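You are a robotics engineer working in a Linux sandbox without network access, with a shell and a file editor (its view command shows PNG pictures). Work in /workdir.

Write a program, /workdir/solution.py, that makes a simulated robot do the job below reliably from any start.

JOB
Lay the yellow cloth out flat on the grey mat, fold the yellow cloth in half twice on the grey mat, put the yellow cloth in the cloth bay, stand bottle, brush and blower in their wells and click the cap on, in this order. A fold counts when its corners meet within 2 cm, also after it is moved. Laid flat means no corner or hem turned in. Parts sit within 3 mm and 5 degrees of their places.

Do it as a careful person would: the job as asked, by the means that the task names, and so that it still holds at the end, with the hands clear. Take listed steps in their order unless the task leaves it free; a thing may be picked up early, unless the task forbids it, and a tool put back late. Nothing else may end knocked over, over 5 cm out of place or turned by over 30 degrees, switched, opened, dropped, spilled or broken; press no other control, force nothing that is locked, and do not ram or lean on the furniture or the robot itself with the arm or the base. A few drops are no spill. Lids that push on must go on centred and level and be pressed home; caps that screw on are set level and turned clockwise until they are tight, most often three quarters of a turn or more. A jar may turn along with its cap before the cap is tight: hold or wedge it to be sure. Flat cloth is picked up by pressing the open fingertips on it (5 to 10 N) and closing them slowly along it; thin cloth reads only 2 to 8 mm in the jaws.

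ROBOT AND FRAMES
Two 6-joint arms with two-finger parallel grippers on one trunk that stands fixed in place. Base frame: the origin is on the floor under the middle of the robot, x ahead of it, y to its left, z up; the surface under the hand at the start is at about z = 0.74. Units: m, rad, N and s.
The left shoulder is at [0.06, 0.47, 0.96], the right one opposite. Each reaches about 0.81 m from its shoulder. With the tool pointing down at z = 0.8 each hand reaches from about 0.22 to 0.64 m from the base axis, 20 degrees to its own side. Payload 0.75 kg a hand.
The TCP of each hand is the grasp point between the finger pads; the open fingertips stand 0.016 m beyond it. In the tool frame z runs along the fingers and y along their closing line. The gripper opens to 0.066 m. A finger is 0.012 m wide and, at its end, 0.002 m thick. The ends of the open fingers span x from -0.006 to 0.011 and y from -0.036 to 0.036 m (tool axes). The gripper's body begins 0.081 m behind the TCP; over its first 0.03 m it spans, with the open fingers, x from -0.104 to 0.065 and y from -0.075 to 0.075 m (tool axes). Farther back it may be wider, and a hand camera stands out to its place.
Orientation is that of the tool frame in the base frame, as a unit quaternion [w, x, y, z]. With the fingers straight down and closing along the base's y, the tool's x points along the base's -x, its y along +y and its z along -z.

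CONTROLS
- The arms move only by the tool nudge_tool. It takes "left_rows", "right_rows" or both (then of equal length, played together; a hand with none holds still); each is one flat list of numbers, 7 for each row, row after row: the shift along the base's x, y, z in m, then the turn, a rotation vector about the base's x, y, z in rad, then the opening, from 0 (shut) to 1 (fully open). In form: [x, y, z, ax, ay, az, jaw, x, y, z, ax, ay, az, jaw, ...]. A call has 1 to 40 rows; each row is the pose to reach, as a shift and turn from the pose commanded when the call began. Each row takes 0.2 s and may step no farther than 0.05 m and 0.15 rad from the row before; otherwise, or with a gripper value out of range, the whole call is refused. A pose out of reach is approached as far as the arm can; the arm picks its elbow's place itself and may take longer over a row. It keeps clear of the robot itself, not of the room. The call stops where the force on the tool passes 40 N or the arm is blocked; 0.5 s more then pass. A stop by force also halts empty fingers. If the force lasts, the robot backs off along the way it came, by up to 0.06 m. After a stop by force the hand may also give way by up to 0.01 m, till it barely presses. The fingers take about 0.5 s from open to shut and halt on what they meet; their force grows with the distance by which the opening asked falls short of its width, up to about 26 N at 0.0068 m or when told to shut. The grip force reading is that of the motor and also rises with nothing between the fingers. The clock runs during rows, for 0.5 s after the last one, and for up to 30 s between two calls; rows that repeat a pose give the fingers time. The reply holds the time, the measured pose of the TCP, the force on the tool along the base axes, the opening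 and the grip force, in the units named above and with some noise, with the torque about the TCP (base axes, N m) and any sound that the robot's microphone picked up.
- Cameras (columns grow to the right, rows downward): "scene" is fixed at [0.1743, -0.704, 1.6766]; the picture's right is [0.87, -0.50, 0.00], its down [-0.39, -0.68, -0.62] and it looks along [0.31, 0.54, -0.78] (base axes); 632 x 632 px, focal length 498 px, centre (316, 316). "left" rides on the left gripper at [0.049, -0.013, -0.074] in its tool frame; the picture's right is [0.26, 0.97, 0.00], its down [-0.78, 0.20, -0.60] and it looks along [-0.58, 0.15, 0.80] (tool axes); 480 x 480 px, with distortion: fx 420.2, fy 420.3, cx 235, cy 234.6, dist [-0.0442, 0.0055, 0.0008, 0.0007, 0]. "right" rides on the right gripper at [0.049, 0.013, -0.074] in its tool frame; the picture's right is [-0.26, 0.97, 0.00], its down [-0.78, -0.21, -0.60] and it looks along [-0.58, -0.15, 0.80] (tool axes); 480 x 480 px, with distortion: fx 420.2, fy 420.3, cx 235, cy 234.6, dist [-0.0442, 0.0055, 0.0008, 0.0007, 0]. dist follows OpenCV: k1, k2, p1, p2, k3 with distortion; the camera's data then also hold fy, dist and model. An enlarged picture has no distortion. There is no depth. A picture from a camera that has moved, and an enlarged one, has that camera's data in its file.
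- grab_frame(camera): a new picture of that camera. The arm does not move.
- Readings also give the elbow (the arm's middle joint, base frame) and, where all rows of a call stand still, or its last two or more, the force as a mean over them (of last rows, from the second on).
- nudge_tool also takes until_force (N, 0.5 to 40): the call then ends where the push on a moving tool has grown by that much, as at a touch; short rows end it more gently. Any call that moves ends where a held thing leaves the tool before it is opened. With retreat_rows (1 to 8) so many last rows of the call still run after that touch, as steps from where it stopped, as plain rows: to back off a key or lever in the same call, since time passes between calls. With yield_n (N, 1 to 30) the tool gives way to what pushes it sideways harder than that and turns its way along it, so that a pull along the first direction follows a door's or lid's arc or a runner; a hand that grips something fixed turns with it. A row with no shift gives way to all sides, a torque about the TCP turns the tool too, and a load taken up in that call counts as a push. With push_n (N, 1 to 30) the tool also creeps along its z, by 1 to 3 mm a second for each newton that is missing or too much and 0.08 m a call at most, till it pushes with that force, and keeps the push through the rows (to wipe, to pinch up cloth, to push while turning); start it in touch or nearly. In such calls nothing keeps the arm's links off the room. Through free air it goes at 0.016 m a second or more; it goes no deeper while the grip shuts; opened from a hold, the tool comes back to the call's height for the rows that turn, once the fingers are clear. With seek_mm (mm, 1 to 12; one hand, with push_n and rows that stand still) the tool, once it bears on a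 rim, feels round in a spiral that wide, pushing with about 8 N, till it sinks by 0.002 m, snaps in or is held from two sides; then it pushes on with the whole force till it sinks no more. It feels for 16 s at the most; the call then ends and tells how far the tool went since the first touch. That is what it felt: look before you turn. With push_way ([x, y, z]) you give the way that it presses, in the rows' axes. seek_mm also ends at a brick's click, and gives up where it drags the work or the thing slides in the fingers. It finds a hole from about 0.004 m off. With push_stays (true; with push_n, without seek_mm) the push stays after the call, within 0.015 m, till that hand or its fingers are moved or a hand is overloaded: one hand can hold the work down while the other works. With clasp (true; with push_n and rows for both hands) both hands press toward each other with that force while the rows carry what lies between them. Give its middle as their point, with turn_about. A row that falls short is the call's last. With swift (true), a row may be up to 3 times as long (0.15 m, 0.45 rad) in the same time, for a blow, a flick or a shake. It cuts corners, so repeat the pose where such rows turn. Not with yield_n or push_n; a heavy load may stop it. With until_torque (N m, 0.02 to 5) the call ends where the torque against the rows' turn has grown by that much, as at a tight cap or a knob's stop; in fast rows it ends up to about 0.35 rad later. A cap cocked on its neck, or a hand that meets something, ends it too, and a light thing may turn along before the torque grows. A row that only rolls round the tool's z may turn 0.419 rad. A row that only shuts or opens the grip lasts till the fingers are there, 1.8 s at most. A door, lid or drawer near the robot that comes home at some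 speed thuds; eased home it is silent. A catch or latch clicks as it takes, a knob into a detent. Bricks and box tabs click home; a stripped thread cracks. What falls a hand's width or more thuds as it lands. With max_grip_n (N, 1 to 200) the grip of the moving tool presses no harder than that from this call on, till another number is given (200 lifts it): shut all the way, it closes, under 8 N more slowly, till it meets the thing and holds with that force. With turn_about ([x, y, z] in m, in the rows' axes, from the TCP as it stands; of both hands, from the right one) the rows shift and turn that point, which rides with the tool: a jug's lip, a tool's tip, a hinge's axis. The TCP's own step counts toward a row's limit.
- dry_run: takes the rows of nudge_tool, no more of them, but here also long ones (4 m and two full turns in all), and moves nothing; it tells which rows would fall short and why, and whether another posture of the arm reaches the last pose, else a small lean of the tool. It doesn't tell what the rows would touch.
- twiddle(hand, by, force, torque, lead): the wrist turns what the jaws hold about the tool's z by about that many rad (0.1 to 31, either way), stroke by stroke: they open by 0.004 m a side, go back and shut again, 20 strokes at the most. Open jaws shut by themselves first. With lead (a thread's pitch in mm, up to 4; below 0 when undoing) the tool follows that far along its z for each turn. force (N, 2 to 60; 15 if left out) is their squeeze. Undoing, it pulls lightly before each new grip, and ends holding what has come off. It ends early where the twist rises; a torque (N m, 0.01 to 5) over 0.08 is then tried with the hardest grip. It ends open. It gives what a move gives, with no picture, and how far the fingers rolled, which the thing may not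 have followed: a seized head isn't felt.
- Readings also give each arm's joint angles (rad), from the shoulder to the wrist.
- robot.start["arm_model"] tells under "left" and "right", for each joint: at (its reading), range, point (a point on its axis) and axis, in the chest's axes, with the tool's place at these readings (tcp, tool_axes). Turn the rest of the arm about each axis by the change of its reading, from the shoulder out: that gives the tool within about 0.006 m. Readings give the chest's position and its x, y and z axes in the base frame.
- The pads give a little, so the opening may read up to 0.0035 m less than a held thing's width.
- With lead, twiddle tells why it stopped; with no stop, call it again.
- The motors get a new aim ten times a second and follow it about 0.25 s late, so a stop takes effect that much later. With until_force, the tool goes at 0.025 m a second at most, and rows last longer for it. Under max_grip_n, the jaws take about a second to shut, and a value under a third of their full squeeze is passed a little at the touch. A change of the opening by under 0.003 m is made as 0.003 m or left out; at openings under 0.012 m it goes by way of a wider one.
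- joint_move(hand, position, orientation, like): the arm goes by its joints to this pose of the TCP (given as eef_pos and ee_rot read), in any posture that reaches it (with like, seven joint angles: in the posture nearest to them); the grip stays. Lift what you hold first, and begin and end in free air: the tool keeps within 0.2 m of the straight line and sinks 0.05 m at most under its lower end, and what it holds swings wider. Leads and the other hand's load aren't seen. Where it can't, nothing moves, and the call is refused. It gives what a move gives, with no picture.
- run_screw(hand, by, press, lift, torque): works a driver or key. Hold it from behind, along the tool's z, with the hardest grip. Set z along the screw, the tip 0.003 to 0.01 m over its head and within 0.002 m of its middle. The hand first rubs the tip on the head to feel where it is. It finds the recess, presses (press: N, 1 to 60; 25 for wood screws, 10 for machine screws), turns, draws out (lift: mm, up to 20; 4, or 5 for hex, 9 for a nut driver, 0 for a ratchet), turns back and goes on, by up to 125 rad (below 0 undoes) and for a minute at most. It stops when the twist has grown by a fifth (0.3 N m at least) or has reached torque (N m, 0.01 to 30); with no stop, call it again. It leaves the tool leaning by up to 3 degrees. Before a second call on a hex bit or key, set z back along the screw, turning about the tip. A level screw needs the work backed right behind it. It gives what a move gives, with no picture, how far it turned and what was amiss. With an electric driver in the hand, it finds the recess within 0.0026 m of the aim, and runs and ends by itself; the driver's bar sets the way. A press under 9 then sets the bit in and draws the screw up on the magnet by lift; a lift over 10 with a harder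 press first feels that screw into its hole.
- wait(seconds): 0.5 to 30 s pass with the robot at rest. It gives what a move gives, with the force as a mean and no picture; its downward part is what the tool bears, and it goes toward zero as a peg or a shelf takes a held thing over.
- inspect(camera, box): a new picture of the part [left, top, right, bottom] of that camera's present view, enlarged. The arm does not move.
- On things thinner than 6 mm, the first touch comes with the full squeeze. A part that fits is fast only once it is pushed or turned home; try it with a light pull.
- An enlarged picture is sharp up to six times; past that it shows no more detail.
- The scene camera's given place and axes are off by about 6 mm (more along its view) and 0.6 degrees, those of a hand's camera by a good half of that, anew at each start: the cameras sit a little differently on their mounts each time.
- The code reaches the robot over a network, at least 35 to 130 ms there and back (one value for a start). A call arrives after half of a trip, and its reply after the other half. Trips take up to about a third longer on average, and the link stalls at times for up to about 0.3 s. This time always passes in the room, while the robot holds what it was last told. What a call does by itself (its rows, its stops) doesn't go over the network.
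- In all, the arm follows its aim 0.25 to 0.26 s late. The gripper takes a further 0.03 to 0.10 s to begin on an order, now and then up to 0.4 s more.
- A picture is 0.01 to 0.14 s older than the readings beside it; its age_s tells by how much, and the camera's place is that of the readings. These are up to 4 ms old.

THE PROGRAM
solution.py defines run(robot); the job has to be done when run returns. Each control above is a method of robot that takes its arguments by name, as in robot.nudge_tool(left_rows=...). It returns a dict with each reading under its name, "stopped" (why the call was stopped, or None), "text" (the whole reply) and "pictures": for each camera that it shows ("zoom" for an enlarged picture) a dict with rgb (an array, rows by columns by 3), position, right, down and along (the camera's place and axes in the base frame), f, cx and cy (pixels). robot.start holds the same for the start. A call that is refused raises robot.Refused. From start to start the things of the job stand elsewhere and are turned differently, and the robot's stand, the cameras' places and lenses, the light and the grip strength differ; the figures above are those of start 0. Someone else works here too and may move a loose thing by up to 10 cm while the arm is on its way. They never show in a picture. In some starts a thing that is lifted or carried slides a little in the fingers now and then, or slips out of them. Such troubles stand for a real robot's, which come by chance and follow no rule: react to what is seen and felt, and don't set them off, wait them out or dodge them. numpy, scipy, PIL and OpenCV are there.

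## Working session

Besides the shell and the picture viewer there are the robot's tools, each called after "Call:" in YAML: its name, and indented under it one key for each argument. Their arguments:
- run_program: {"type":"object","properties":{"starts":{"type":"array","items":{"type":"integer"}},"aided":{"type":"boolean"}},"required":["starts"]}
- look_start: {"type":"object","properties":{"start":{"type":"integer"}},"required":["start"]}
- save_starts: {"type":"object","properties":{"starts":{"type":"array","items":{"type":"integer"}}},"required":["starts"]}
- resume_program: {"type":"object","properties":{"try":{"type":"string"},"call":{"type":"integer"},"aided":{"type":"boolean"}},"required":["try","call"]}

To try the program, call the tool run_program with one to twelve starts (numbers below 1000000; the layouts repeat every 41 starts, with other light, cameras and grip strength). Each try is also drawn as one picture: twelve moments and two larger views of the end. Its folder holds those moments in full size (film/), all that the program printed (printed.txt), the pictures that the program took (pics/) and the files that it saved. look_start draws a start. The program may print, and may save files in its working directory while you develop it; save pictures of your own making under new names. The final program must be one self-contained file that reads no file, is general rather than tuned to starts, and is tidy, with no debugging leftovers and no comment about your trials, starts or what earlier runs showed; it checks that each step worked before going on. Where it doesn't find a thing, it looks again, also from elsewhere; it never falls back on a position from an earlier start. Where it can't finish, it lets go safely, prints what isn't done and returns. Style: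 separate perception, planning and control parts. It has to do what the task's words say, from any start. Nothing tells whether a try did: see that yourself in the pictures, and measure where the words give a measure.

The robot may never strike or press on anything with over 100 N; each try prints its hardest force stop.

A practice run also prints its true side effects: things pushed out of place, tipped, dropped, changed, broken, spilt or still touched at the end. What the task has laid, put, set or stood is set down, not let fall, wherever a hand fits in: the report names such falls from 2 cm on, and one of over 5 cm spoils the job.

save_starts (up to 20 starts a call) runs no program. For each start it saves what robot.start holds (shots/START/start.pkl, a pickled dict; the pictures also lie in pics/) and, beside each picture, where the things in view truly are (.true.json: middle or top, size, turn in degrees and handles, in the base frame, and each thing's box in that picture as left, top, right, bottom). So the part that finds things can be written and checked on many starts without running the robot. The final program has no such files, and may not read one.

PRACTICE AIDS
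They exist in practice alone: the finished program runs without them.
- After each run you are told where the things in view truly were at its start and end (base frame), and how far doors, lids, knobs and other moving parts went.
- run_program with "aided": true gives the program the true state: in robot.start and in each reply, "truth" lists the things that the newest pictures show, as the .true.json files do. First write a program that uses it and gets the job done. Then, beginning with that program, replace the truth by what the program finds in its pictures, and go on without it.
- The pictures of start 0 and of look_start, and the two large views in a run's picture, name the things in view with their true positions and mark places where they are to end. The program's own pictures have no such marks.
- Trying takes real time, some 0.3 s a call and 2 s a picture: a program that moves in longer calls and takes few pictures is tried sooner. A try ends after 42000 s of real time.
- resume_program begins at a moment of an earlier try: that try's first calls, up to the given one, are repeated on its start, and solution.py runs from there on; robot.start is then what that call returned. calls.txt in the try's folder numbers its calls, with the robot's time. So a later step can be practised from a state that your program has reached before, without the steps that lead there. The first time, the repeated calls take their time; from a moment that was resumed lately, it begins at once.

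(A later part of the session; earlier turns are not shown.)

```bash
cd /workdir; cat src/n_cloth.py
```

```text
# ======================================================================================================
# Control: the cloth
# ======================================================================================================
class ClothWork:
    """Spreads, folds and stows the cloth. Each fold is made by lifting the cloth along its middle."""

    def __init__(self, rig):
        self.rig, self.room, self.calibration = rig, rig.room, rig.calibration
        self.middle = self.calibration.mat([0.0, 0.3, TABLE])  # where the cloth is looked for first
        self.worn, self.opposite = [], False  # where corners were last let go, and whether they were opposite ones
        self.held = {}  # by hand: the bearing that the held tip points to, from the bearing that the hand faces

    # ------------------------------------------------------------------------------------------ looking
    def outline(self, hands=HANDS, distance=0.46, z=TABLE + 0.002):
        """The cloth's outline, from as many pictures as it takes to see all round it."""
        rig, views = self.rig, []
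        elsewhere = [self.calibration.mat([x, y, TABLE]) for x, y in ((0, 0), (0, 0.35), (0, -0.3), (0, 0.6), (0.25, 0.35))]
        targets = {hand: self.middle - 0.03 * unit(at_height(self.middle - SHOULDER[hand], 0)) for hand in hands}
        for tries in range(8):
            views += rig.sight(targets, distance, swing=0.4 * (tries % 3 - 1) * (tries > 1))
            outline = Outline(views, self.calibration, z)
            if not outline.found and not elsewhere:
                break
            wanted = [elsewhere.pop(0)] if not outline.found else [
                gap for gap in outline.gaps() if all(norm(gap - rig.tip(hand)) > 0.12 for hand in self.held)]
            if outline.found:
                self.middle = outline.centre
                if not wanted or tries >= 3:
                    return outline
            targets = {min(hands, key=lambda hand: norm(point - SHOULDER[hand])): point for point in wanted[::-1]}
        raise Failed("the cloth is not to be seen")

    # ------------------------------------------------------------------------------------------ holding
    def holds(self):
        return {hand: Hold.of(hand, self.rig.tool(hand)) for hand in self.held}

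    def grips(self, hand):
        return self.rig.opening[hand] > 0.0006

    def approach(self, holds, jaws=None):
        """Bring the hands over their holds, open unless `jaws` says otherwise; an idle hand gets out of the way."""
        goals = {hand: self.rig.arm(hand).joints(hover_over(hold)) for hand, hold in holds.items()}
        goals.update({hand: resting_joints(self.room, hand) for hand in HANDS if hand not in holds and hand not in self.held})
        self.rig.travel(goals, hold=1, jaws=jaws or {hand: 1.0 for hand in holds})

    def touch(self, holds, jaws, push):
        """From the hover, set the fingertips down and press."""
        rig = self.rig
        rig.glide({hand: [hold.pose.shifted(0.016 * UP)] for hand, hold in holds.items()}, 0.08, jaws=jaws)
        rig.settle({hand: hold.pose.shifted(0.013 * UP) for hand, hold in holds.items()}, 0.002, 2)
        rig.glide({hand: [hold.pose.shifted(0.002 * UP)] for hand, hold in holds.items()}, 0.05)
        rig.grip(jaws, 3, push_n=push, push_way=[0, 0, -1])

    def pinch(self, holds, jaws, push=6.0, rows=4):
        """Press the fingertips down and close them over so many rows."""
        rig = self.rig
        self.touch(holds, jaws, push)
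        for _ in range(2):
            closing = {hand: [(1e-4 * (k % 2) * UP, LEVEL, max(0, rig.jaw[hand] * (1 - (k + 1) / rows))) for k in range(rows + 2)]
                       for hand in holds}
            if not rig.send(closing):
                break
        self.held.update({hand: 0.0 for hand in holds})

    def slide_jaws(self, stays, jaw, rows, still=1, rise=0.0, lean=0.0):
        """Open or shut the jaws while one finger keeps its place: the one on the side `stays`, by hand.

        Meanwhile that finger rises by `rise`, and the hand leans towards it by `lean`."""
        rig, tracks, jaws = self.rig, {}, {}
        times = np.minimum(1, np.arange(1, rows + still + 1) / rows)
        for hand, way in stays.items():
            start, first = Hold.of(hand, rig.tool(hand)), max(rig.jaw[hand], rig.opening[hand] / JAW_SPAN)
            side = np.sign(start.pose.r[:, 1] @ way)
            pivot = start.tip + side * max(first * JAW_SPAN, 0.003) / 2 * start.pose.r[:, 1]
            tracks[hand], jaws[hand] = [], first + times * (jaw - first)
            for t, opening in zip(times, jaws[hand] * JAW_SPAN):
                hold = start.at(start.tip, start.lean + lean * t ** 2 * way)
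                hold = hold.at(pivot + t ** 2 * rise * UP - side * max(opening, 0.003) / 2 * hold.pose.r[:, 1])
                tracks[hand].append(rig.arm(hand).joints(hold.pose, rig.joints[hand]))
            if any(q is None for q in tracks[hand]):
                raise Failed("the cloth is out of reach")
        rig.play({hand: np.array(track) for hand, track in tracks.items()}, jaws)

    def pinch_tips(self, tips, across, turn=0.0):
        """Pinch tips of the cloth, after a close look at each; a pinch that comes up empty is tried wider."""
        rig = self.rig
        joints = rig.joints if self.held else None
        plans = {hand: plan_tip_pinch(self.room, hand, tip, across[hand], turn, joints) for hand, tip in tips.items()}
        if None in plans.values():
            raise Failed("a corner is out of reach")
        holds = {hand: plan[0] for hand, plan in plans.items()}
        self.approach(holds)
        for hand, tip in tips.items():
            close = Outline([rig.look(hand)], self.calibration)
            near = [other for other in (close.tips if close.found else []) if norm(other.point - tip.point) < 0.025]
            if near:
                shift = min(near, key=lambda other: norm(other.point - tip.point) - 0.01 * other.score).point - tip.point
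                moved = holds[hand].at(holds[hand].tip + shift)
                holds[hand] = moved if rig.arm(hand).joints(moved.pose) is not None else holds[hand]
            elif not close.found or norm(close.points - tip.point).min() > 0.035:
                raise Failed("the corner is no longer there")
        self.pinch(holds, {hand: 0.7 if across[hand] else 0.55 for hand in holds})
        again = {hand: hold.at(hold.tip - 0.011 * tips[hand].out) for hand, hold in holds.items() if not self.grips(hand)}
        if again:
            rig.withdraw(again, 0.02)
            self.pinch(again, {hand: 0.8 for hand in again}, 8.0)
        if not all(self.grips(hand) for hand in holds):
            raise Failed("a pinch came up empty")
        self.held.update({hand: bearing(tip.out) - holds[hand].facing for hand, tip in tips.items()})

    def carry(self, stages, speed=0.14):
        """Move the holding hands through stages; fails if the cloth leaves one of them."""
        rig = self.rig
        poses = plan_carry(self.room, rig.joints, stages)
        for _ in range(3):
            stopped = rig.glide(poses, speed)
            if not all(self.grips(hand) for hand in poses):
                raise Failed("the cloth slipped out")
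            if not stopped:
                return
            reached = np.sum([[rig.tool(hand).gap(pose)[0] for pose in way] for hand, way in poses.items()], 0).argmin()
            poses = {hand: way[min(reached + 1, len(way) - 1):] for hand, way in poses.items()}
        raise Failed("the hands were stopped: " + stopped)

    def lay(self, ends, way, length, travel, trail, fullness=1.6, speed=0.11):
        """Lift the cloth clear, and lay it along `way` until the hands are at `ends`."""
        for less in np.arange(0, 0.12, 0.015):
            stages = lay_stages(ends, way, length, travel - less, trail, fullness)
            if can_hold(self.room, stages[0]):
                break
        rising = blend(self.holds(), stages[0], 0.15)
        self.carry([{hand: hold.at(at_height(hold.tip, stages[0][hand].tip[2])) for hand, hold in rising.items()}, stages[0]])
        self.rig.wait(0.8)
        self.carry(stages[1:], speed)

    def release(self, jaw, away=None):
        """Open the holding hands, each moving `away` meanwhile, and draw them back along their fingers."""
        rig, hands = self.rig, list(self.held)
        self.held = {}
        if away:
            rig.shift({hand: [away[hand]] for hand in hands}, 0.03, {hand: jaw for hand in hands})
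        else:
            rig.grip({hand: jaw for hand in hands}, 2)
        rig.withdraw(hands)

    def put_down(self):
        """After a failure: lower what is still held to the table, and let go."""
        empty = {hand: self.held.pop(hand) for hand in list(self.held) if not self.grips(hand)}
        if empty:
            self.rig.grip({hand: 0.5 for hand in empty})
            self.rig.withdraw(empty)
        if len(self.held) == 1:
            self.rig.rest(*(hand for hand in HANDS if hand not in self.held))
        holds = self.holds()
        if holds:
            middle = np.mean([hold.tip for hold in holds.values()], 0)
            height = middle[2] - TABLE
            goal = np.array([self.calibration.mat.p[0] - 0.08, 0.0 if len(holds) == 2 else -0.1 * SIDE[next(iter(holds))], 0.0])
            shift = at_height(goal - middle, 0) * min(1.0, height / 0.1) if height > 0.03 else LEVEL
            self.carry([{hand: hold.at(at_height(hold.tip + shift, TABLE + 0.012)) for hand, hold in holds.items()}])
            self.worn = [self.rig.tip(hand) for hand in holds]
            self.release(0.6)

    # ---------------------------------------------------------------------------------------- spreading
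    def span(self):
        return norm(self.rig.tip("left") - self.rig.tip("right"))

    def corner_holds(self, middle, way, span, height):
        """Holds for two corners that lead the cloth along `way`, each hand turned as its corner would have it."""
        holds = {}
        for hand, hold in self.holds().items():
            tip = at_height(middle - SIDE[hand] * span / 2 * LEFTWARD, TABLE + height)
            facing = hold.facing + wrap(bearing(way - SIDE[hand] * LEFTWARD) - hold.facing - self.held[hand])
            home = bearing(tip - SHOULDER[hand])
            holds[hand] = Hold(tip, np.clip(facing, home - 2.2, home + 2.2))
        return holds

    def take_from_heap(self, outline):
        """Take the likeliest corner with the right hand, draw it out, and take a second one with the left."""
        rig, mat = self.rig, self.calibration.mat
        options = [(tip.score * freshness(tip, self.worn) * np.exp(-0.3 * plan[1]) * (1.3 if hand == "right" else 1), hand, tip)
                   for tip in outline.tips for hand in HANDS for plan in [plan_tip_pinch(self.room, hand, tip, True)] if plan]
        if not options:
            raise Failed("no corner of the cloth is in reach")
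        _, hand, tip = max(options, key=lambda option: option[0])
        self.pinch_tips({hand: tip}, {hand: True})
        place = np.array([mat.p[0] - 0.08, -0.03, TABLE])
        if hand == "left":
            self.drag("left", place + 0.012 * UP, 0.1)
            self.release(0.6)
            self.middle = place + 0.12 * LEFTWARD
            outline = self.outline(["left"], 0.4)
            self.worn = [place - 0.02 * LEFTWARD]
            if choose_pair(self.room, edge_candidates(outline, self.worn)):
                return None
            self.pinch_tips({"right": outline.tip_near(self.worn[0])}, {"right": True})
        self.drag("right", place - 0.07 * LEFTWARD + 0.07 * UP, 0.07, 0.5 * LEFTWARD)
        self.middle = place + 0.08 * LEFTWARD
        outline, held = self.outline(["left"], 0.42), at_height(rig.tip("right"), TABLE)
        options = [(tip.score * np.exp(-0.3 * plan[1] - (max(0, apart - 0.2) / 0.12) ** 2), tip) for tip in outline.tips
                   for apart in [norm(tip.point - held)] if apart > 0.09
                   for plan in [plan_tip_pinch(self.room, "left", tip, True, 0.0, rig.joints)] if plan]
        if not options:
            raise Failed("no second corner is in reach")
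        tip = max(options, key=lambda option: option[0])[1]
        self.pinch_tips({"left": tip}, {"left": True})
        return outline

    def drag(self, hand, goal, lift, lean=LEVEL):
        """Lift a held tip and draw it to the goal, where it points to the right."""
        hold = self.holds()[hand]
        home = bearing(goal - SHOULDER[hand])
        end = Hold(goal, np.clip(hold.facing + wrap(-np.pi / 2 - hold.facing - self.held[hand]), home - 1.9, home + 1.9), lean)
        ways = [hold.towards(end, t) for t in (0.25, 0.7)]
        self.carry([{hand: way.at(at_height(way.tip, TABLE + lift))} for way in ways] + [{hand: end}])

    def stretch(self, middle, way):
        """Draw the two held corners apart until the cloth between them is taut. Gives their distance."""
        self.carry([self.corner_holds(middle, way, max(0.2, min(self.span(), 0.27)), 0.1)])
        for _ in range(10):
            before = self.span()
            self.rig.grip({"left": 0.0}, 10, push_n=3, push_way=[0, 1, 0])
            if not all(self.grips(hand) for hand in HANDS):
                raise Failed("the cloth slipped out")
            if self.span() < before + 0.006 or self.span() > 0.35:
                break
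        return self.span()

    def spread_once(self, outline, square):
        """Take two corners, let the cloth hang from them, and lay it towards the robot."""
        if square is not None:
            candidates = side_candidates(outline, square, self.worn)
        else:
            candidates = apex_candidates(outline, self.worn) if self.opposite else edge_candidates(outline, self.worn)
        tips, self.opposite = choose_pair(self.room, candidates), False
        if tips is None:
            outline = self.take_from_heap(outline)
            if outline is None:
                return
        else:
            self.pinch_tips(tips, {hand: not tip.square for hand, tip in tips.items()}, edge_turn(tips))
        left, right = (self.rig.tip(hand) for hand in HANDS)
        way = AHEAD * (1 if np.cross(left - right, outline.centre - right)[2] > 0 else -1)
        middle = cloth_place(self.room, -1)
        if square is not None and tips is not None:
            span = 0.305 - sum(0.009 if tip.square else 0.022 for tip in tips.values())
        else:
            span = self.stretch(np.array([middle[0], -0.02, 0]), way) - 0.008
            if span > 0.33:
                self.carry([self.corner_holds(np.array([middle[0], -0.02, 0]) + 0.04 * way, way, span, 0.012)])
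                self.worn, self.opposite = [self.rig.tip(hand) - 0.015 * SIDE[hand] * LEFTWARD for hand in HANDS], True
                self.release(0.6)
                return
        if way[0] > 0:
            self.held = {hand: out + np.pi for hand, out in self.held.items()}
        self.v = dict(flip=way[0] > 0, span=span, **{hand[0]: tips is not None and tips[hand].square for hand in HANDS})
        near = max(self.calibration.mat.p[0] - 0.205, 0.258)
        ends = self.corner_holds(np.array([near, middle[1], 0]), -AHEAD, span - 0.006, 0.006)
        travel = min(self.travel, room_ahead(self.room, [end.tip[1] for end in ends.values()], 0.01) - near)
        self.lay(ends, -AHEAD, 0.285, travel, 0.3, self.fullness, 0.15)
        self.worn = [end.tip + 0.01 * unit(-AHEAD - SIDE[hand] * LEFTWARD) for hand, end in ends.items()]
        self.release(0.5)
        self.middle = middle

    def stroke(self, strokes):
        """Press the shut fingertips down and slide them along."""
        rig = self.rig
        firsts, shut = {hand: first for hand, (first, _) in strokes.items()}, {hand: 0.0 for hand in strokes}
        self.approach(firsts, shut)
        self.touch(firsts, shut, 5.0)
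        rig.glide({hand: [last.at(at_height(last.tip, rig.tip(hand)[2])).pose] for hand, (_, last) in strokes.items()},
                  0.05, push_n=5.0, push_way=[0, 0, -1])
        rig.glide({hand: [rig.tool(hand).shifted(0.015 * UP), hover_over(last)] for hand, (_, last) in strokes.items()}, 0.1)

    def draw(self, outline, square, way):
        """Draw the cloth over the mat. That pulls out its pleats, and unrolls what is turned under at its trailing end."""
        self.stroke(plan_drag(self.room, outline, square, way))
        self.worn = [point + cloth_place(self.room, way) - square.pose.p for point in self.worn]
        self.middle = cloth_place(self.room, way)

    def unskew(self, outline, square):
        self.stroke(plan_unskew(self.room, outline, square))

    def plough(self, square, places):
        """Sweep what is turned over at these places on the rim outwards."""
        rig, places = self.rig, sorted(places, key=lambda place: -square.lack[place])
        while places:
            holds, outs, joints = {}, {}, None
            for place in list(places):
                hand = HANDS[int(square.rim[place][1] < square.pose.p[1])]
                hold = None if hand in holds else plan_plough(self.room, hand, square, place, joints)
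                if hold or not holds:
                    places.remove(place)
                if hold:
                    holds[hand], outs[hand] = hold, square.outward(place)
                    joints = {**rig.joints, hand: rig.arm(hand).joints(hold.pose)}
            if holds:
                self.approach(holds, {hand: 0.0 for hand in holds})
                self.touch(holds, {hand: 0.0 for hand in holds}, 5.0)
                self.slide_jaws({hand: -out for hand, out in outs.items()}, 1.0, 8, lean=-self.plough_lean)
                rig.shift({hand: [0.035 * UP, 0.02 * UP] for hand in holds}, 0.08)

    def on_mat(self, points):
        return np.abs(self.calibration.mat.inv()(points)[:, :2]).max() < MAT_HALF

    def spread(self):
        """Lay the cloth and tidy it, again and again, until it is flat on the mat. Gives its outline."""
        steps, way, trailing = [], 1, 0
        for _ in range(self.rounds):
            outline = self.outline()
            square = Square(outline, way * AHEAD) if outline.area > 0.62 * CLOTH_SIDE ** 2 else None
            square = square if square is not None and square.support > 0.3 else None
            try:
                if square is None or len(steps) >= 9 or square.support < 0.42 or square.lack.max() > (0.06 if steps else 0.11):
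                    steps, way, trailing = [], 1, 0
                    self.spread_once(outline, square)
                    continue
                faults = square.faults(0.007 + 0.0006 * len(steps))
                ends = {place: np.sign(square.rim[place][0] - square.pose.p[0]) for place in faults}
                if trailing in ends.values():
                    steps.append("plough")
                    self.plough(square, [place for place in faults if ends[place] == trailing])
                    trailing = 0
                elif faults or not self.on_mat(square.corners):
                    way = -ends[max(faults, key=lambda place: square.lack[place])] if faults and steps else 1
                    way = way if way * (cloth_place(self.room, way) - square.pose.p)[0] > 0.015 else -way
                    steps.append("draw")
                    self.draw(outline, square, way)
                    trailing = -way
                elif abs(square.skew) > 0.021 and steps.count("unskew") < 3:
                    steps.append("unskew")
                    self.unskew(outline, square)
                else:
                    return outline
            except Failed as trouble:
                print("spreading:", trouble)
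                self.put_down()
        raise Failed("the cloth does not lie flat")

    # ------------------------------------------------------------------------------------------ folding
    def fold_first(self, sheet):
        """Pinch the cloth at the middles of its left and right edges, lift it, turn it, and lay both halves down together.

        The strip then points at the robot, with its fold on the right."""
        near_right, far_right, far_left, near_left = sheet.corners
        edges = {"left": (near_left + far_left) / 2, "right": (near_right + far_right) / 2}
        points = {hand: edge + SIDE[hand] * 0.011 * sheet.across + self.lead * sheet.ahead for hand, edge in edges.items()}
        holds = plan_fold_pinches(self.room, points, np.pi / 2)
        self.approach(holds)
        self.pinch(holds, {hand: 0.55 for hand in HANDS})
        self.rig.shift({hand: [0.012 * UP] for hand in HANDS}, 0.02)
        if not all(self.grips(hand) for hand in holds):
            raise Failed("a pinch came up empty")
        crease, turn = strip_place(self.room), wrap(np.pi - bearing(points["left"] - points["right"]))
        ends = {hand: Hold(crease + SIDE[hand] * self.span() / 2 * AHEAD + 0.008 * UP, hold.facing + turn) for hand, hold in holds.items()}
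        self.lay(ends, -LEFTWARD, 0.142, 0.175, 0.45, 1.8)
        self.release(0.2, {hand: -0.004 * LEFTWARD for hand in HANDS})
        self.middle = crease + 0.065 * LEFTWARD

    def scoop(self, hand, scoop):
        """From the hover, feel for the mat, skim over it in under the edge, and shut the upper finger on the cloth."""
        rig, floor = self.rig, 0.0
        rig.glide({hand: [scoop.pose(-0.016, 0.012)]}, 0.08)
        for _ in range(2):
            aim = floor - 0.003
            rig.glide({hand: [scoop.pose(-0.016, aim)]}, 0.04)
            floor = rig.tip(hand)[2] - scoop.pose(0, 0)(TIP)[2]
            if floor > aim + 0.0015:
                break
        for depth in (-0.013, scoop.depth / 2, scoop.depth):
            rig.glide({hand: [scoop.pose(depth, floor + 0.001)]}, 0.03)
        self.slide_jaws({hand: -scoop.inward}, 0.0, 4, still=2, rise=0.003)
        self.held[hand] = 0.0

    def take_near_end(self, strip):
        """Clamp the strip's near end between the fingers, from both sides. Gives the scoops.

        The open side lies too flat for that, so the right hand first gathers it into an arch."""
        rig, way, across = self.rig, strip.ahead, strip.across
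        spare = np.clip(2 * (strip.sides[3] - STRIP_WIDTH), 0, 0.012)  # how far one layer may lie short of the other
        scoops = {"left": plan_scoop(self.room, "left", strip.corners[3] + 0.029 * way, -across, way, 0.03 + spare, 0.013 + spare),
                  "right": plan_scoop(self.room, "right", strip.corners[0] + 0.02 * way, across, way, 0.034, 0.026)}
        helper = Hold(scoops["left"].edge - (0.04 + spare) * across, bearing(across), 0.45 * across)
        jaws = {hand: scoop.opening / JAW_SPAN for hand, scoop in scoops.items()}
        rig.travel({"left": rig.arm("left").joints(scoops["left"].hover), "right": rig.arm("right").joints(hover_over(helper))},
                   hold=1, jaws={**jaws, "right": 0.76})
        self.touch({"right": helper}, {"right": 0.76}, 6.0)
        rig.grip({"right": 0.545}, 3)
        self.scoop("left", scoops["left"])
        rig.shift({"right": [0.006 * UP]}, 0.03)
        rig.grip({"right": 0.76})
        rig.withdraw(["right"])
        rig.shift({"left": [0.008 * UP]}, 0.03)
        rig.travel({"right": rig.arm("right").joints(scoops["right"].hover)}, hold=1, jaws=jaws)
        self.scoop("right", scoops["right"])
        rig.shift({hand: [0.008 * UP] for hand in HANDS}, 0.05)
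        if not all(self.grips(hand) for hand in HANDS):
            raise Failed("a clamp came up empty")
        return scoops

    def fold_second(self, strip):
        """Turn the strip's near end over on to its far end."""
        rig, way = self.rig, strip.ahead
        scoops = self.take_near_end(strip)
        tips = {hand: at_height(strip.corners[far] - ((scoop.edge - strip.corners[near]) @ way - self.beyond) * way
                                + (scoop.depth - self.wider) * scoop.inward, TABLE + self.high)
                for hand, near, far in (("left", 3, 2), ("right", 0, 1)) for scoop in [scoops[hand]]}
        flips = {hand: plan_flip(self.room, hand, rig.joints[hand], tips[hand], scoops[hand]) for hand in HANDS}
        if None in flips.values():
            raise Failed("the strip's far end is out of reach")
        rig.glide({hand: poses[:13] for hand, poses in flips.items()}, 0.1)
        moved = self.far_end_shift(strip, flips)
        rig.glide({hand: [pose.shifted(moved) for pose in poses[13:]] for hand, poses in flips.items()}, 0.06)
        rig.settle({hand: poses[-1].shifted(moved) for hand, poses in flips.items()}, 0.002, 2)
        self.let_out(scoops)
        self.middle = strip.centre + CLOTH_SIDE / 4 * way

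    def far_end_shift(self, strip, flips):
        return LEVEL

    def let_out(self, scoops):
        """Open the clamps a little, and draw them out sideways."""
        rig, self.held = self.rig, {}
        self.slide_jaws({hand: -scoop.inward for hand, scoop in scoops.items()}, 0.3, 3)
        rig.shift({hand: [0.006 * UP - (scoop.depth + 0.018) * unit(at_height(rig.tool(hand).r[:, 2], 0))]
                   for hand, scoop in scoops.items()}, 0.04)
        rig.withdraw(HANDS, 0.04)

    def pinch_edge(self, hand, edge, inward, jaw):
        """Press one fingertip on the cloth and keep it there, while the other pushes the edge against it."""
        rig = self.rig
        self.approach({hand: plan_edge_pinch(self.room, hand, edge, inward, jaw * JAW_SPAN)})
        close = Outline([rig.look(hand)], self.calibration, TABLE + 0.004)
        offsets = close.points[close.known] - edge if close.found else np.zeros((0, 3))
        near = offsets[(np.abs(offsets @ np.cross(inward, UP)) < 0.012) & (np.abs(offsets @ inward) < 0.025)]
        if not len(near):
            raise Failed("the cloth is no longer there")
        self.touch({hand: plan_edge_pinch(self.room, hand, edge + (near @ inward).min() * inward, inward, jaw * JAW_SPAN)}, {hand: jaw}, 8.0)
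        self.slide_jaws({hand: inward}, 0.0, 10, still=2, lean=0.2)
        self.held[hand] = 0.0

    def stow(self, square):
        """Take the folded cloth by its right edge, and draw it over the case's wall into the bay."""
        v, case = dict(jaw=0.8, low=0.05), self.room.case
        self.pinch_edge("right", (square.corners[0] + square.corners[1]) / 2, square.across, v["jaw"])
        hold = self.holds()["right"]
        end = Hold(case.p, hold.facing + wrap(bearing(case.r[:, 1]) - bearing(square.across)))
        top, last = CASE_TOP + v["low"], v["jaw"] * JAW_SPAN - 0.102
        way = ((0.15, top, 0.4), (0.06, top, 0.4), (0.01, CASE_TOP + 0.035, 0.4), (last + 0.015, CASE_TOP + 0.005, 0.4), (last, BAY_FLOOR + 0.012, 0.3))
        self.carry([{"right": hold.at(hold.tip - 0.02 * square.across + 0.03 * UP)}]
                   + [{"right": end.at(case([0, y, z]), lean * case.r[:, 1])} for y, z, lean in way], 0.08)
        self.release(0.35, {"right": -0.008 * case.r[:, 1] + 0.004 * UP})
        self.middle = case([0, 0, TABLE])
```

```bash
cd /workdir; cat src/l_plan_cloth.py
```

```text
# ======================================================================================================
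# Planning: holding and laying the cloth
# ======================================================================================================
LEANS = np.array([LEVEL] + [size * heading(k * np.pi / 6) for size in np.arange(0.08, 1.15, 0.08) for k in range(12)])


class Hold:
    """Where the fingertips are, the bearing that the hand faces, and the level vector that its fingers lean to."""

    def __init__(self, tip, facing, lean=LEVEL):
        self.tip, self.facing, self.lean = np.asarray(tip, float), facing, lean
        turn = rot_exp(np.cross(lean, UP)) @ tool_turn(facing)
        self.pose = Pose(self.tip - turn @ TIP, turn)

    @staticmethod
    def of(hand, pose):
        level = at_height(pose.r[:, 2], 0)
        lean = unit(level) * np.arctan2(norm(level), -pose.r[2, 2])
        home = bearing(pose.p - SHOULDER[hand])
        facing = bearing(-rot_exp(np.cross(UP, lean)) @ pose.r[:, 0])
        return Hold(pose(TIP), home + wrap(facing - home), lean)

    def at(self, tip, lean=None):
        return Hold(tip, self.facing, self.lean if lean is None else lean)

    def towards(self, other, t):
        return Hold(*(a + t * (b - a) for a, b in zip((self.tip, self.facing, self.lean), (other.tip, other.facing, other.lean))))


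def plan_pinch(room, hand, point, facing, slop=0.0, turn=0.0, joints=None, both_ways=True):
    """A hold with both fingertips level at the point, and its cost; None if there is none.

    The hand faces `facing` or its opposite within `slop`, and must be able to turn by `turn` afterwards."""
    home, options = bearing(point - SHOULDER[hand]), []
    for flip in (0, np.pi) if both_ways else (0,):
        for off in 0.15 * np.arange(-int(slop / 0.15), int(slop / 0.15) + 1):
            roll = wrap(facing + flip + off - home)
            twist = 0.12 * (abs(roll) + abs(roll + turn)) + 2 * max(0, abs(roll) - 2.2, abs(roll + turn) - 2.2)
            options += [(2 * abs(off) + abs(tilt) + twist, home + roll, tilt) for tilt in np.arange(-0.6, 0.85, 0.1)]
    for cost, facing, tilt in sorted(options):
        hold = Hold(point, facing, tilt * heading(facing))
        if all(room.admits(hand, pose, 0.045, 0.008, joints) is not None for pose in (hold.pose, hover_over(hold))):
            return hold, cost
    return None


def hover_over(hold):
    return hold.pose.shifted(-0.05 * hold.pose.r[:, 2])


def plan_tip_pinch(room, hand, tip, across, turn=0.0, joints=None):
    """Pinch a tip from its two sides, or else along it with the outer finger just beyond it."""
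    if across:
        return plan_pinch(room, hand, tip.point - 0.018 * tip.out, bearing(tip.out), 0.95, turn, joints)
    return plan_pinch(room, hand, tip.point - 0.013 * tip.out, bearing(tip.out) + np.pi / 2, 0.5, turn, joints)


def plan_fold_pinches(room, points, turn, flips=(0, np.pi)):
    """Holds at two points that close across the line between them, leaned apart as far as the arms need."""
    inward = {hand: SIDE[hand] * unit(points["left"] - points["right"]) for hand in HANDS}
    options = {hand: [] for hand in HANDS}
    for hand, point in points.items():
        home = bearing(point - SHOULDER[hand])
        for roll in (wrap(bearing(inward[hand]) + flip - home) for flip in flips):
            twist = 0.12 * (abs(roll) + abs(roll + turn)) + 2 * max(0, abs(roll) - 2.4, abs(roll + turn) - 2.2)
            for lean in np.arange(-0.2, 0.95, 0.1):
                hold = Hold(point, home + roll, lean * inward[hand])
                ends = [room.admits(hand, pose, 0.04, 0.008) for pose in (hold.pose, hover_over(hold))]
                if all(q is not None for q in ends):
                    options[hand].append((twist + (2 if hand == "left" else 1) * (abs(lean) + lean ** 2), hold, ends[0]))
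    for left, right in sorted(product(*options.values()), key=lambda pair: pair[0][0] + pair[1][0]):
        if room.arms_apart({"left": left[2], "right": right[2]}) >= ARM_GAP + 0.015:
            return {"left": left[1], "right": right[1]}
    raise Failed("the cloth is out of reach")


def clear_hold(room, hand, hold, last=LEVEL, joints=None):
    """The hold, leaned no more than reach and clearance need; with the added lean and the joint readings."""
    for extra in LEANS[np.argsort(norm(LEANS) + 0.5 * norm(LEANS - last))]:
        leaned = hold.at(hold.tip, hold.lean + extra)
        q = room.admits(hand, leaned.pose, 0.022, 0.008, joints)
        if q is not None:
            return leaned, extra, q
    raise Failed(f"the {hand} hand cannot hold the cloth there")


def blend(first, last, t):
    """Holds on the way between two stages; two hands swing round their middle."""
    holds = {hand: first[hand].towards(hold, t) for hand, hold in last.items()}
    if len(holds) == 1:
        return holds
    a, b, now = (at_height(stage["left"].tip - stage["right"].tip, 0) for stage in (first, last, holds))
    line = heading(bearing(a) + t * wrap(bearing(b) - bearing(a))) * ((1 - t) * norm(a) + t * norm(b))
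    return {hand: hold.at(hold.tip - SIDE[hand] * (line - now) / 2) for hand, hold in holds.items()}


def plan_carry(room, joints, stages):
    """Poses that take the hands from their joint readings through stages of holds."""
    last = {hand: Hold.of(hand, room.calibration.arm[hand].tool(joints[hand])) for hand in stages[0]}
    poses, extras = {hand: [] for hand in last}, {hand: LEVEL for hand in last}
    for stage in stages:
        steps = 1 + int(max(max(norm(hold.tip - last[hand].tip) / 0.04, abs(hold.facing - last[hand].facing) / 0.25)
                            for hand, hold in stage.items()))
        for t in np.arange(1, steps + 1) / steps:
            holds = blend(last, stage, t)
            middle = np.mean([hold.tip for hold in holds.values()], 0)
            for apart in np.arange(0, 0.9, 0.12):
                found = {hand: clear_hold(room, hand, hold.at(hold.tip, hold.lean + apart * unit(at_height(middle - hold.tip, 0))),
                                          extras[hand], joints if len(holds) == 1 else None) for hand, hold in holds.items()}
                if len(holds) == 1 or room.arms_apart({hand: found[hand][2] for hand in HANDS}) >= ARM_GAP:
                    break
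            for hand, (hold, extras[hand], _) in found.items():
                poses[hand].append(hold.pose)
        last = stage
    return poses


def lay_stages(ends, way, length, travel, trail, fullness=1.6):
    """Stages that lay cloth, hanging `length` below the fingertips, along `way` and keep it taut meanwhile.

    Towards the end the fingers lean back at the cloth by `trail`."""
    angles = np.linspace(0, np.pi / 2, 9)
    curve = [(0.0, 1 + 0.03 / length)] + [(0.06 + 0.94 * np.sin(a) ** (2 / fullness), abs(np.cos(a)) ** (2 / fullness)) for a in angles]
    return [{hand: end.at(end.tip - travel * (1 - along) * way + high * length * UP, end.lean - trail * max(0, 1 - high) * way)
             for hand, end in ends.items()} for along, high in curve]


def can_hold(room, holds):
    try:
        return all(clear_hold(room, hand, hold) for hand, hold in holds.items())
    except Failed:
        return False


def edge_turn(tips):
    """The turn that brings the edge between the hands' tips across the robot."""
    return wrap(np.pi / 2 - bearing(tips["left"].point - tips["right"].point))


def freshness(tip, worn):
    """Corners that were just held are pleated, and better left to hang."""
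    return 1.0 if all(norm(tip.point - point) > 0.05 for point in worn) else 0.55 if tip.square else 0.35


def edge_candidates(outline, worn):
    """Pairs of tips, each with how likely they end one edge of the cloth and are good to hold."""
    pairs = []
    for a, b in permutations(outline.tips, 2):
        edge, span = outline.between(a, b), norm(b.point - a.point)
        if (0.23 if outline.area < 0.45 * CLOTH_SIDE ** 2 else 0.17) < span < 0.345 and len(edge) * outline.CELL < 1.5 * span:
            bulge = np.abs((edge - a.point) @ np.cross(unit(b.point - a.point), UP)).max()
            ends = np.prod([tip.score * (1 + 0.3 * tip.square) * freshness(tip, worn) for tip in (a, b)])
            pairs.append((ends * np.clip((span - 0.05) / 0.24, 0, 1) * np.exp(-(bulge / 0.055) ** 2), a, b))
    return [pair for pair in pairs if pair[0] > 0.07]


def apex_candidates(outline, ends):
    """With two opposite corners lying at `ends`: each of them with the point that lies farthest off their line."""
    offsets = (outline.points - ends[0]) @ np.cross(unit(ends[1] - ends[0]), UP)
    ends = [outline.tip_near(end) for end in ends]
    apexes = [outline.tip_near(outline.points[k]) for k in (offsets.argmin(), offsets.argmax()) if abs(offsets[k]) > 0.06]
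    return [(abs(offsets[apex.index]) * (0.5 + apex.score) * (0.5 + end.score), apex, end)
            for apex in apexes for end in ends if 0.15 < norm(apex.point - end.point) < 0.345]


def choose_pair(room, candidates):
    """The best of the pairs of tips that the hands can take, by hand; or None."""
    best = (0.0, None)
    for quality, a, b in sorted(candidates, key=lambda pair: -pair[0]):
        for tips in ({"left": a, "right": b}, {"left": b, "right": a}):
            turn = edge_turn(tips)
            if abs(turn) < 2.0 and quality > best[0]:
                plans = [plan_tip_pinch(room, hand, tip, not tip.square, turn) for hand, tip in tips.items()]
                if None not in plans and room.arms_apart({hand: room.calibration.arm[hand].joints(plan[0].pose)
                                                          for hand, plan in zip(tips, plans)}) > ARM_GAP:
                    value = quality * np.exp(-0.12 * (abs(turn) + plans[0][1] + plans[1][1]))
                    best = max(best, (value, tips), key=lambda option: option[0])
    return best[1]


def side_candidates(outline, square, worn):
    """The ends of each side of a cloth that lies about square, with how good they are to hold."""
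    tips = [outline.tip_near(outline.points[norm(outline.points - corner).argmin()]) for corner in square.corners]
    worth = [np.exp(-norm(tip.point - corner) / 0.05) * freshness(tip, worn) for tip, corner in zip(tips, square.corners)]
    return [(worth[k - 1] * worth[k], tips[k - 1], tips[k]) for k in range(4)]


def plan_stroke(room, hand, start, end):
    """Holds for the shut fingertips at both ends of a stroke; or None."""
    home = bearing(start - SHOULDER[hand])
    facing = home + wrap(bearing(end - start) + np.pi / 2 - home, np.pi)
    for lean in LEANS[norm(LEANS) < 0.9]:
        first, last = Hold(start, facing, lean), Hold(end, facing, lean)
        if all(room.admits(hand, pose, 0.0, 0.005) is not None for hold in (last, first) for pose in (hold.pose, hover_over(hold))):
            return first, last
    return None


def stroke_start(outline, square, corner):
    """Where a fingertip has a firm hold on the cloth beside a corner."""
    return outline.points[norm(outline.points - square.corners[corner]).argmin()] - 0.028 * square.outward(16 * corner)


def plan_drag(room, outline, square, way):
    """Strokes beside the two leading corners that draw the cloth, squared up, ahead (way 1) or back (-1) as far as it may go."""
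    mat = room.calibration.mat
    for short in np.arange(0, 0.08, 0.01):
        middle = cloth_place(room, way) - short * way * mat.r[:, 0]
        strokes = {}
        for hand, corner in zip(HANDS, (2, 1) if way > 0 else (3, 0)):
            start = stroke_start(outline, square, corner)
            goal = middle + mat.r @ [way * CLOTH_SIDE / 2, -SIDE[hand] * (CLOTH_SIDE / 2 + 0.001), 0]
            strokes[hand] = plan_stroke(room, hand, start, goal + mat.r @ square.pose.r.T @ (start - square.corners[corner]))
        if None not in strokes.values():
            return strokes
    raise Failed("the cloth's corners are out of reach")


def plan_unskew(room, outline, square):
    """Strokes that draw the two corners of the shorter diagonal apart."""
    length = 0.004 + 0.45 * CLOTH_SIDE * abs(square.skew)
    strokes = {hand: plan_stroke(room, hand, start, start + length * square.outward(16 * corner))
               for hand, corner in zip(HANDS, (3, 1) if square.skew > 0 else (2, 0)) for start in [stroke_start(outline, square, corner)]}
    if None in strokes.values():
        raise Failed("the cloth's corners are out of reach")
    return strokes


def plan_plough(room, hand, square, place, joints=None):
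    """A hold from which one fingertip can sweep out to a place on the rim while the other holds the cloth; or None."""
    out = square.outward(place)
    start = square.rim[place] - np.clip(2 * square.lack[place] + 0.024, 0.056, 0.09) * out
    home = bearing(start - SHOULDER[hand])
    facing = home + wrap(bearing(out) + np.pi / 2 - home, np.pi)
    for tilt in sorted(np.arange(-0.5, 0.9, 0.1), key=abs):
        first = Hold(start, facing, tilt * heading(facing))
        last = first.at(start + JAW_SPAN / 2 * out)
        if all(room.admits(hand, pose, opening, 0.005, joints) is not None
               for hold, opening in ((last, JAW_SPAN), (first, 0.0)) for pose in (hold.pose, hover_over(hold))):
            return first
    return None


class Clamp:
    """A hand that comes from the side, for a grip on the cloth's two faces.

    The fingers lean by `lean` to the bearing `azimuth`; with `roll` at a quarter turn, one is over the other."""

    def __init__(self, tip, azimuth, lean, roll):
        self.tip, self.azimuth, self.lean, self.roll = tip, azimuth, lean, roll
        self.pose = Hold(tip, azimuth + roll, lean * heading(azimuth)).pose

    @staticmethod
    def of(hand, pose):
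        hold = Hold.of(hand, pose)
        return Clamp(hold.tip, bearing(hold.lean), norm(hold.lean), wrap(hold.facing - bearing(hold.lean)))


class Scoop:
    """The way of a clamp's lower fingertip in under an edge, near the end of a strip that runs along `way`."""

    def __init__(self, edge, inward, way, opening, depth, lean=0.8, slant=0.15):
        self.edge, self.inward, self.way, self.opening, self.depth = edge, inward, way, opening, depth
        self.lean, self.along = lean, np.cos(slant) * inward - np.sin(slant) * way

    def pose(self, depth, height):
        """With the lower fingertip so far inside the edge, and so high over the table."""
        upper = np.cos(self.lean) * self.along + np.sin(self.lean) * UP
        tip = at_height(self.edge + depth * self.inward, TABLE + height) + (self.opening / 2 + 0.002) * upper
        return Clamp(tip, bearing(self.along), self.lean, np.sign(np.cross(self.inward, self.way)[2]) * np.pi / 2).pose

    @property
    def hover(self):
        return self.pose(-0.025, 0.035)


def plan_scoop(room, hand, *place):
    """The scoop with the first lean and slant that the arm can make."""
    for slant, lean in product((0.15, 0.0, 0.3, -0.15, -0.3), (0.8, 0.7)):
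        scoop = Scoop(*place, lean, slant)
        if all(room.admits(hand, pose, scoop.opening, 0.0) is not None
               for pose in (scoop.pose(-0.016, 0.003), scoop.pose(scoop.depth, 0.003), scoop.hover)):
            return scoop
    raise Failed("the cloth's edge is out of reach")


def flip_poses(first, last, count=16):
    """Poses on a high arc from one clamp to another, rolling over on the way."""
    poses = []
    for t in np.arange(1, count + 1) / count:
        cosine, sine = np.cos(np.pi * t), abs(np.sin(np.pi * t))
        along, high = 0.5 - 0.5 * np.sign(cosine) * abs(cosine) ** 1.54, sine ** 1.54
        rolled = 0.5 + 0.5 * np.sign(2 * t - 1) * abs(2 * t - 1) ** 1.3
        poses.append(Clamp(first.tip + along * (last.tip - first.tip) + (0.5 * high * norm(last.tip - first.tip) + 0.006 * sine) * UP,
                           first.azimuth + along * wrap(last.azimuth - first.azimuth),
                           first.lean + t * (last.lean - first.lean) + 0.3 * high, first.roll + rolled * (last.roll - first.roll)).pose)
    return poses


def plan_flip(room, hand, q, tip, scoop):
    """Poses that take a clamp from the joint readings q to `tip` and turn it over, as fully as the arm can; or None."""
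    arm = room.calibration.arm[hand]
    first = Clamp.of(hand, arm.tool(q))
    options = product(np.arange(-0.1, 0.75, 0.1), (0.75, 0.85, 0.95, 1.05), np.arange(0, 0.75, 0.1))
    for slant, lean, short in sorted(options, key=lambda how: abs(how[0] - 0.15) + 0.5 * abs(how[1] - 0.85) + 0.8 * how[2]):
        last = Clamp(tip, bearing(np.cos(slant) * scoop.inward + np.sin(slant) * scoop.way), lean,
                     first.roll + np.sign(first.roll) * (np.pi - short))
        end = arm.joints(last.pose)
        if end is None or abs(end[5]) > 2.85 or arm.joints(last.pose.shifted(0.015 * unit(at_height(tip - SHOULDER[hand], 0)))) is None:
            continue
        if room.clearance(hand, end, 0.02) > 0.003:
            poses = flip_poses(first, last)
            path = straight_path(arm, q, poses)
            if path is not None and min(room.clearance(hand, step, 0.003) for step in path[::2]) > 0:
                return poses
    return None


def plan_edge_pinch(room, hand, edge, inward, opening):
    """A hold with one fingertip on the table before a thick edge, and the other on top of the cloth."""
    home = bearing(edge - SHOULDER[hand])
    facing = home + wrap(bearing(inward) + np.pi / 2 - home, np.pi)
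    for tilt in np.arange(0, 0.7, 0.1):
        hold = Hold(edge + (opening / 2 - 0.008) * inward + 0.003 * UP, facing, (0.02 + 0.006 / opening) * inward + tilt * heading(facing))
        if all(room.admits(hand, pose, opening, 0.005) is not None for pose in (hold.pose.shifted(0.03 * inward), hover_over(hold), hold.pose)):
            return hold
    raise Failed("the cloth's edge is out of reach")


def room_ahead(room, ys, gap):
    """How far ahead cloth may come at these places across the robot, with a gap to the leaflet."""
    normal, foot = room.leaflet.r[:, 0], room.leaflet.p
    return min(foot[0] - (gap + (y - foot[1]) * normal[1]) / normal[0] for y in ys)


def cloth_place(room, way):
    """The farthest (way 1) or nearest (-1) place for the flat cloth's middle: on the mat, and where both hands reach."""
    mat = room.calibration.mat
    y = np.clip(-0.07, mat.p[1] - 0.028, mat.p[1] + 0.028)
    far = min(mat.p[0] + 0.032, room_ahead(room, y + CLOTH_SIDE / 2 * np.array([1, -1]), 0.025) - CLOTH_SIDE / 2)
    return np.array([max(far, mat.p[0] - 0.038) if way > 0 else max(mat.p[0] - 0.036, min(0.405, far)), y, TABLE])


def strip_place(room):
    """Where the middle of the first fold is to lie, for the strip to be on the mat and both its ends in reach."""
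    mat = room.calibration.mat
    y = min(-0.135, mat.p[1] + 0.035)
    x = min(0.44, room_ahead(room, (y, y + CLOTH_SIDE / 2), 0.035) - CLOTH_SIDE / 2)
    return np.array([max(x, mat.p[0] - 0.04), y, TABLE])
```

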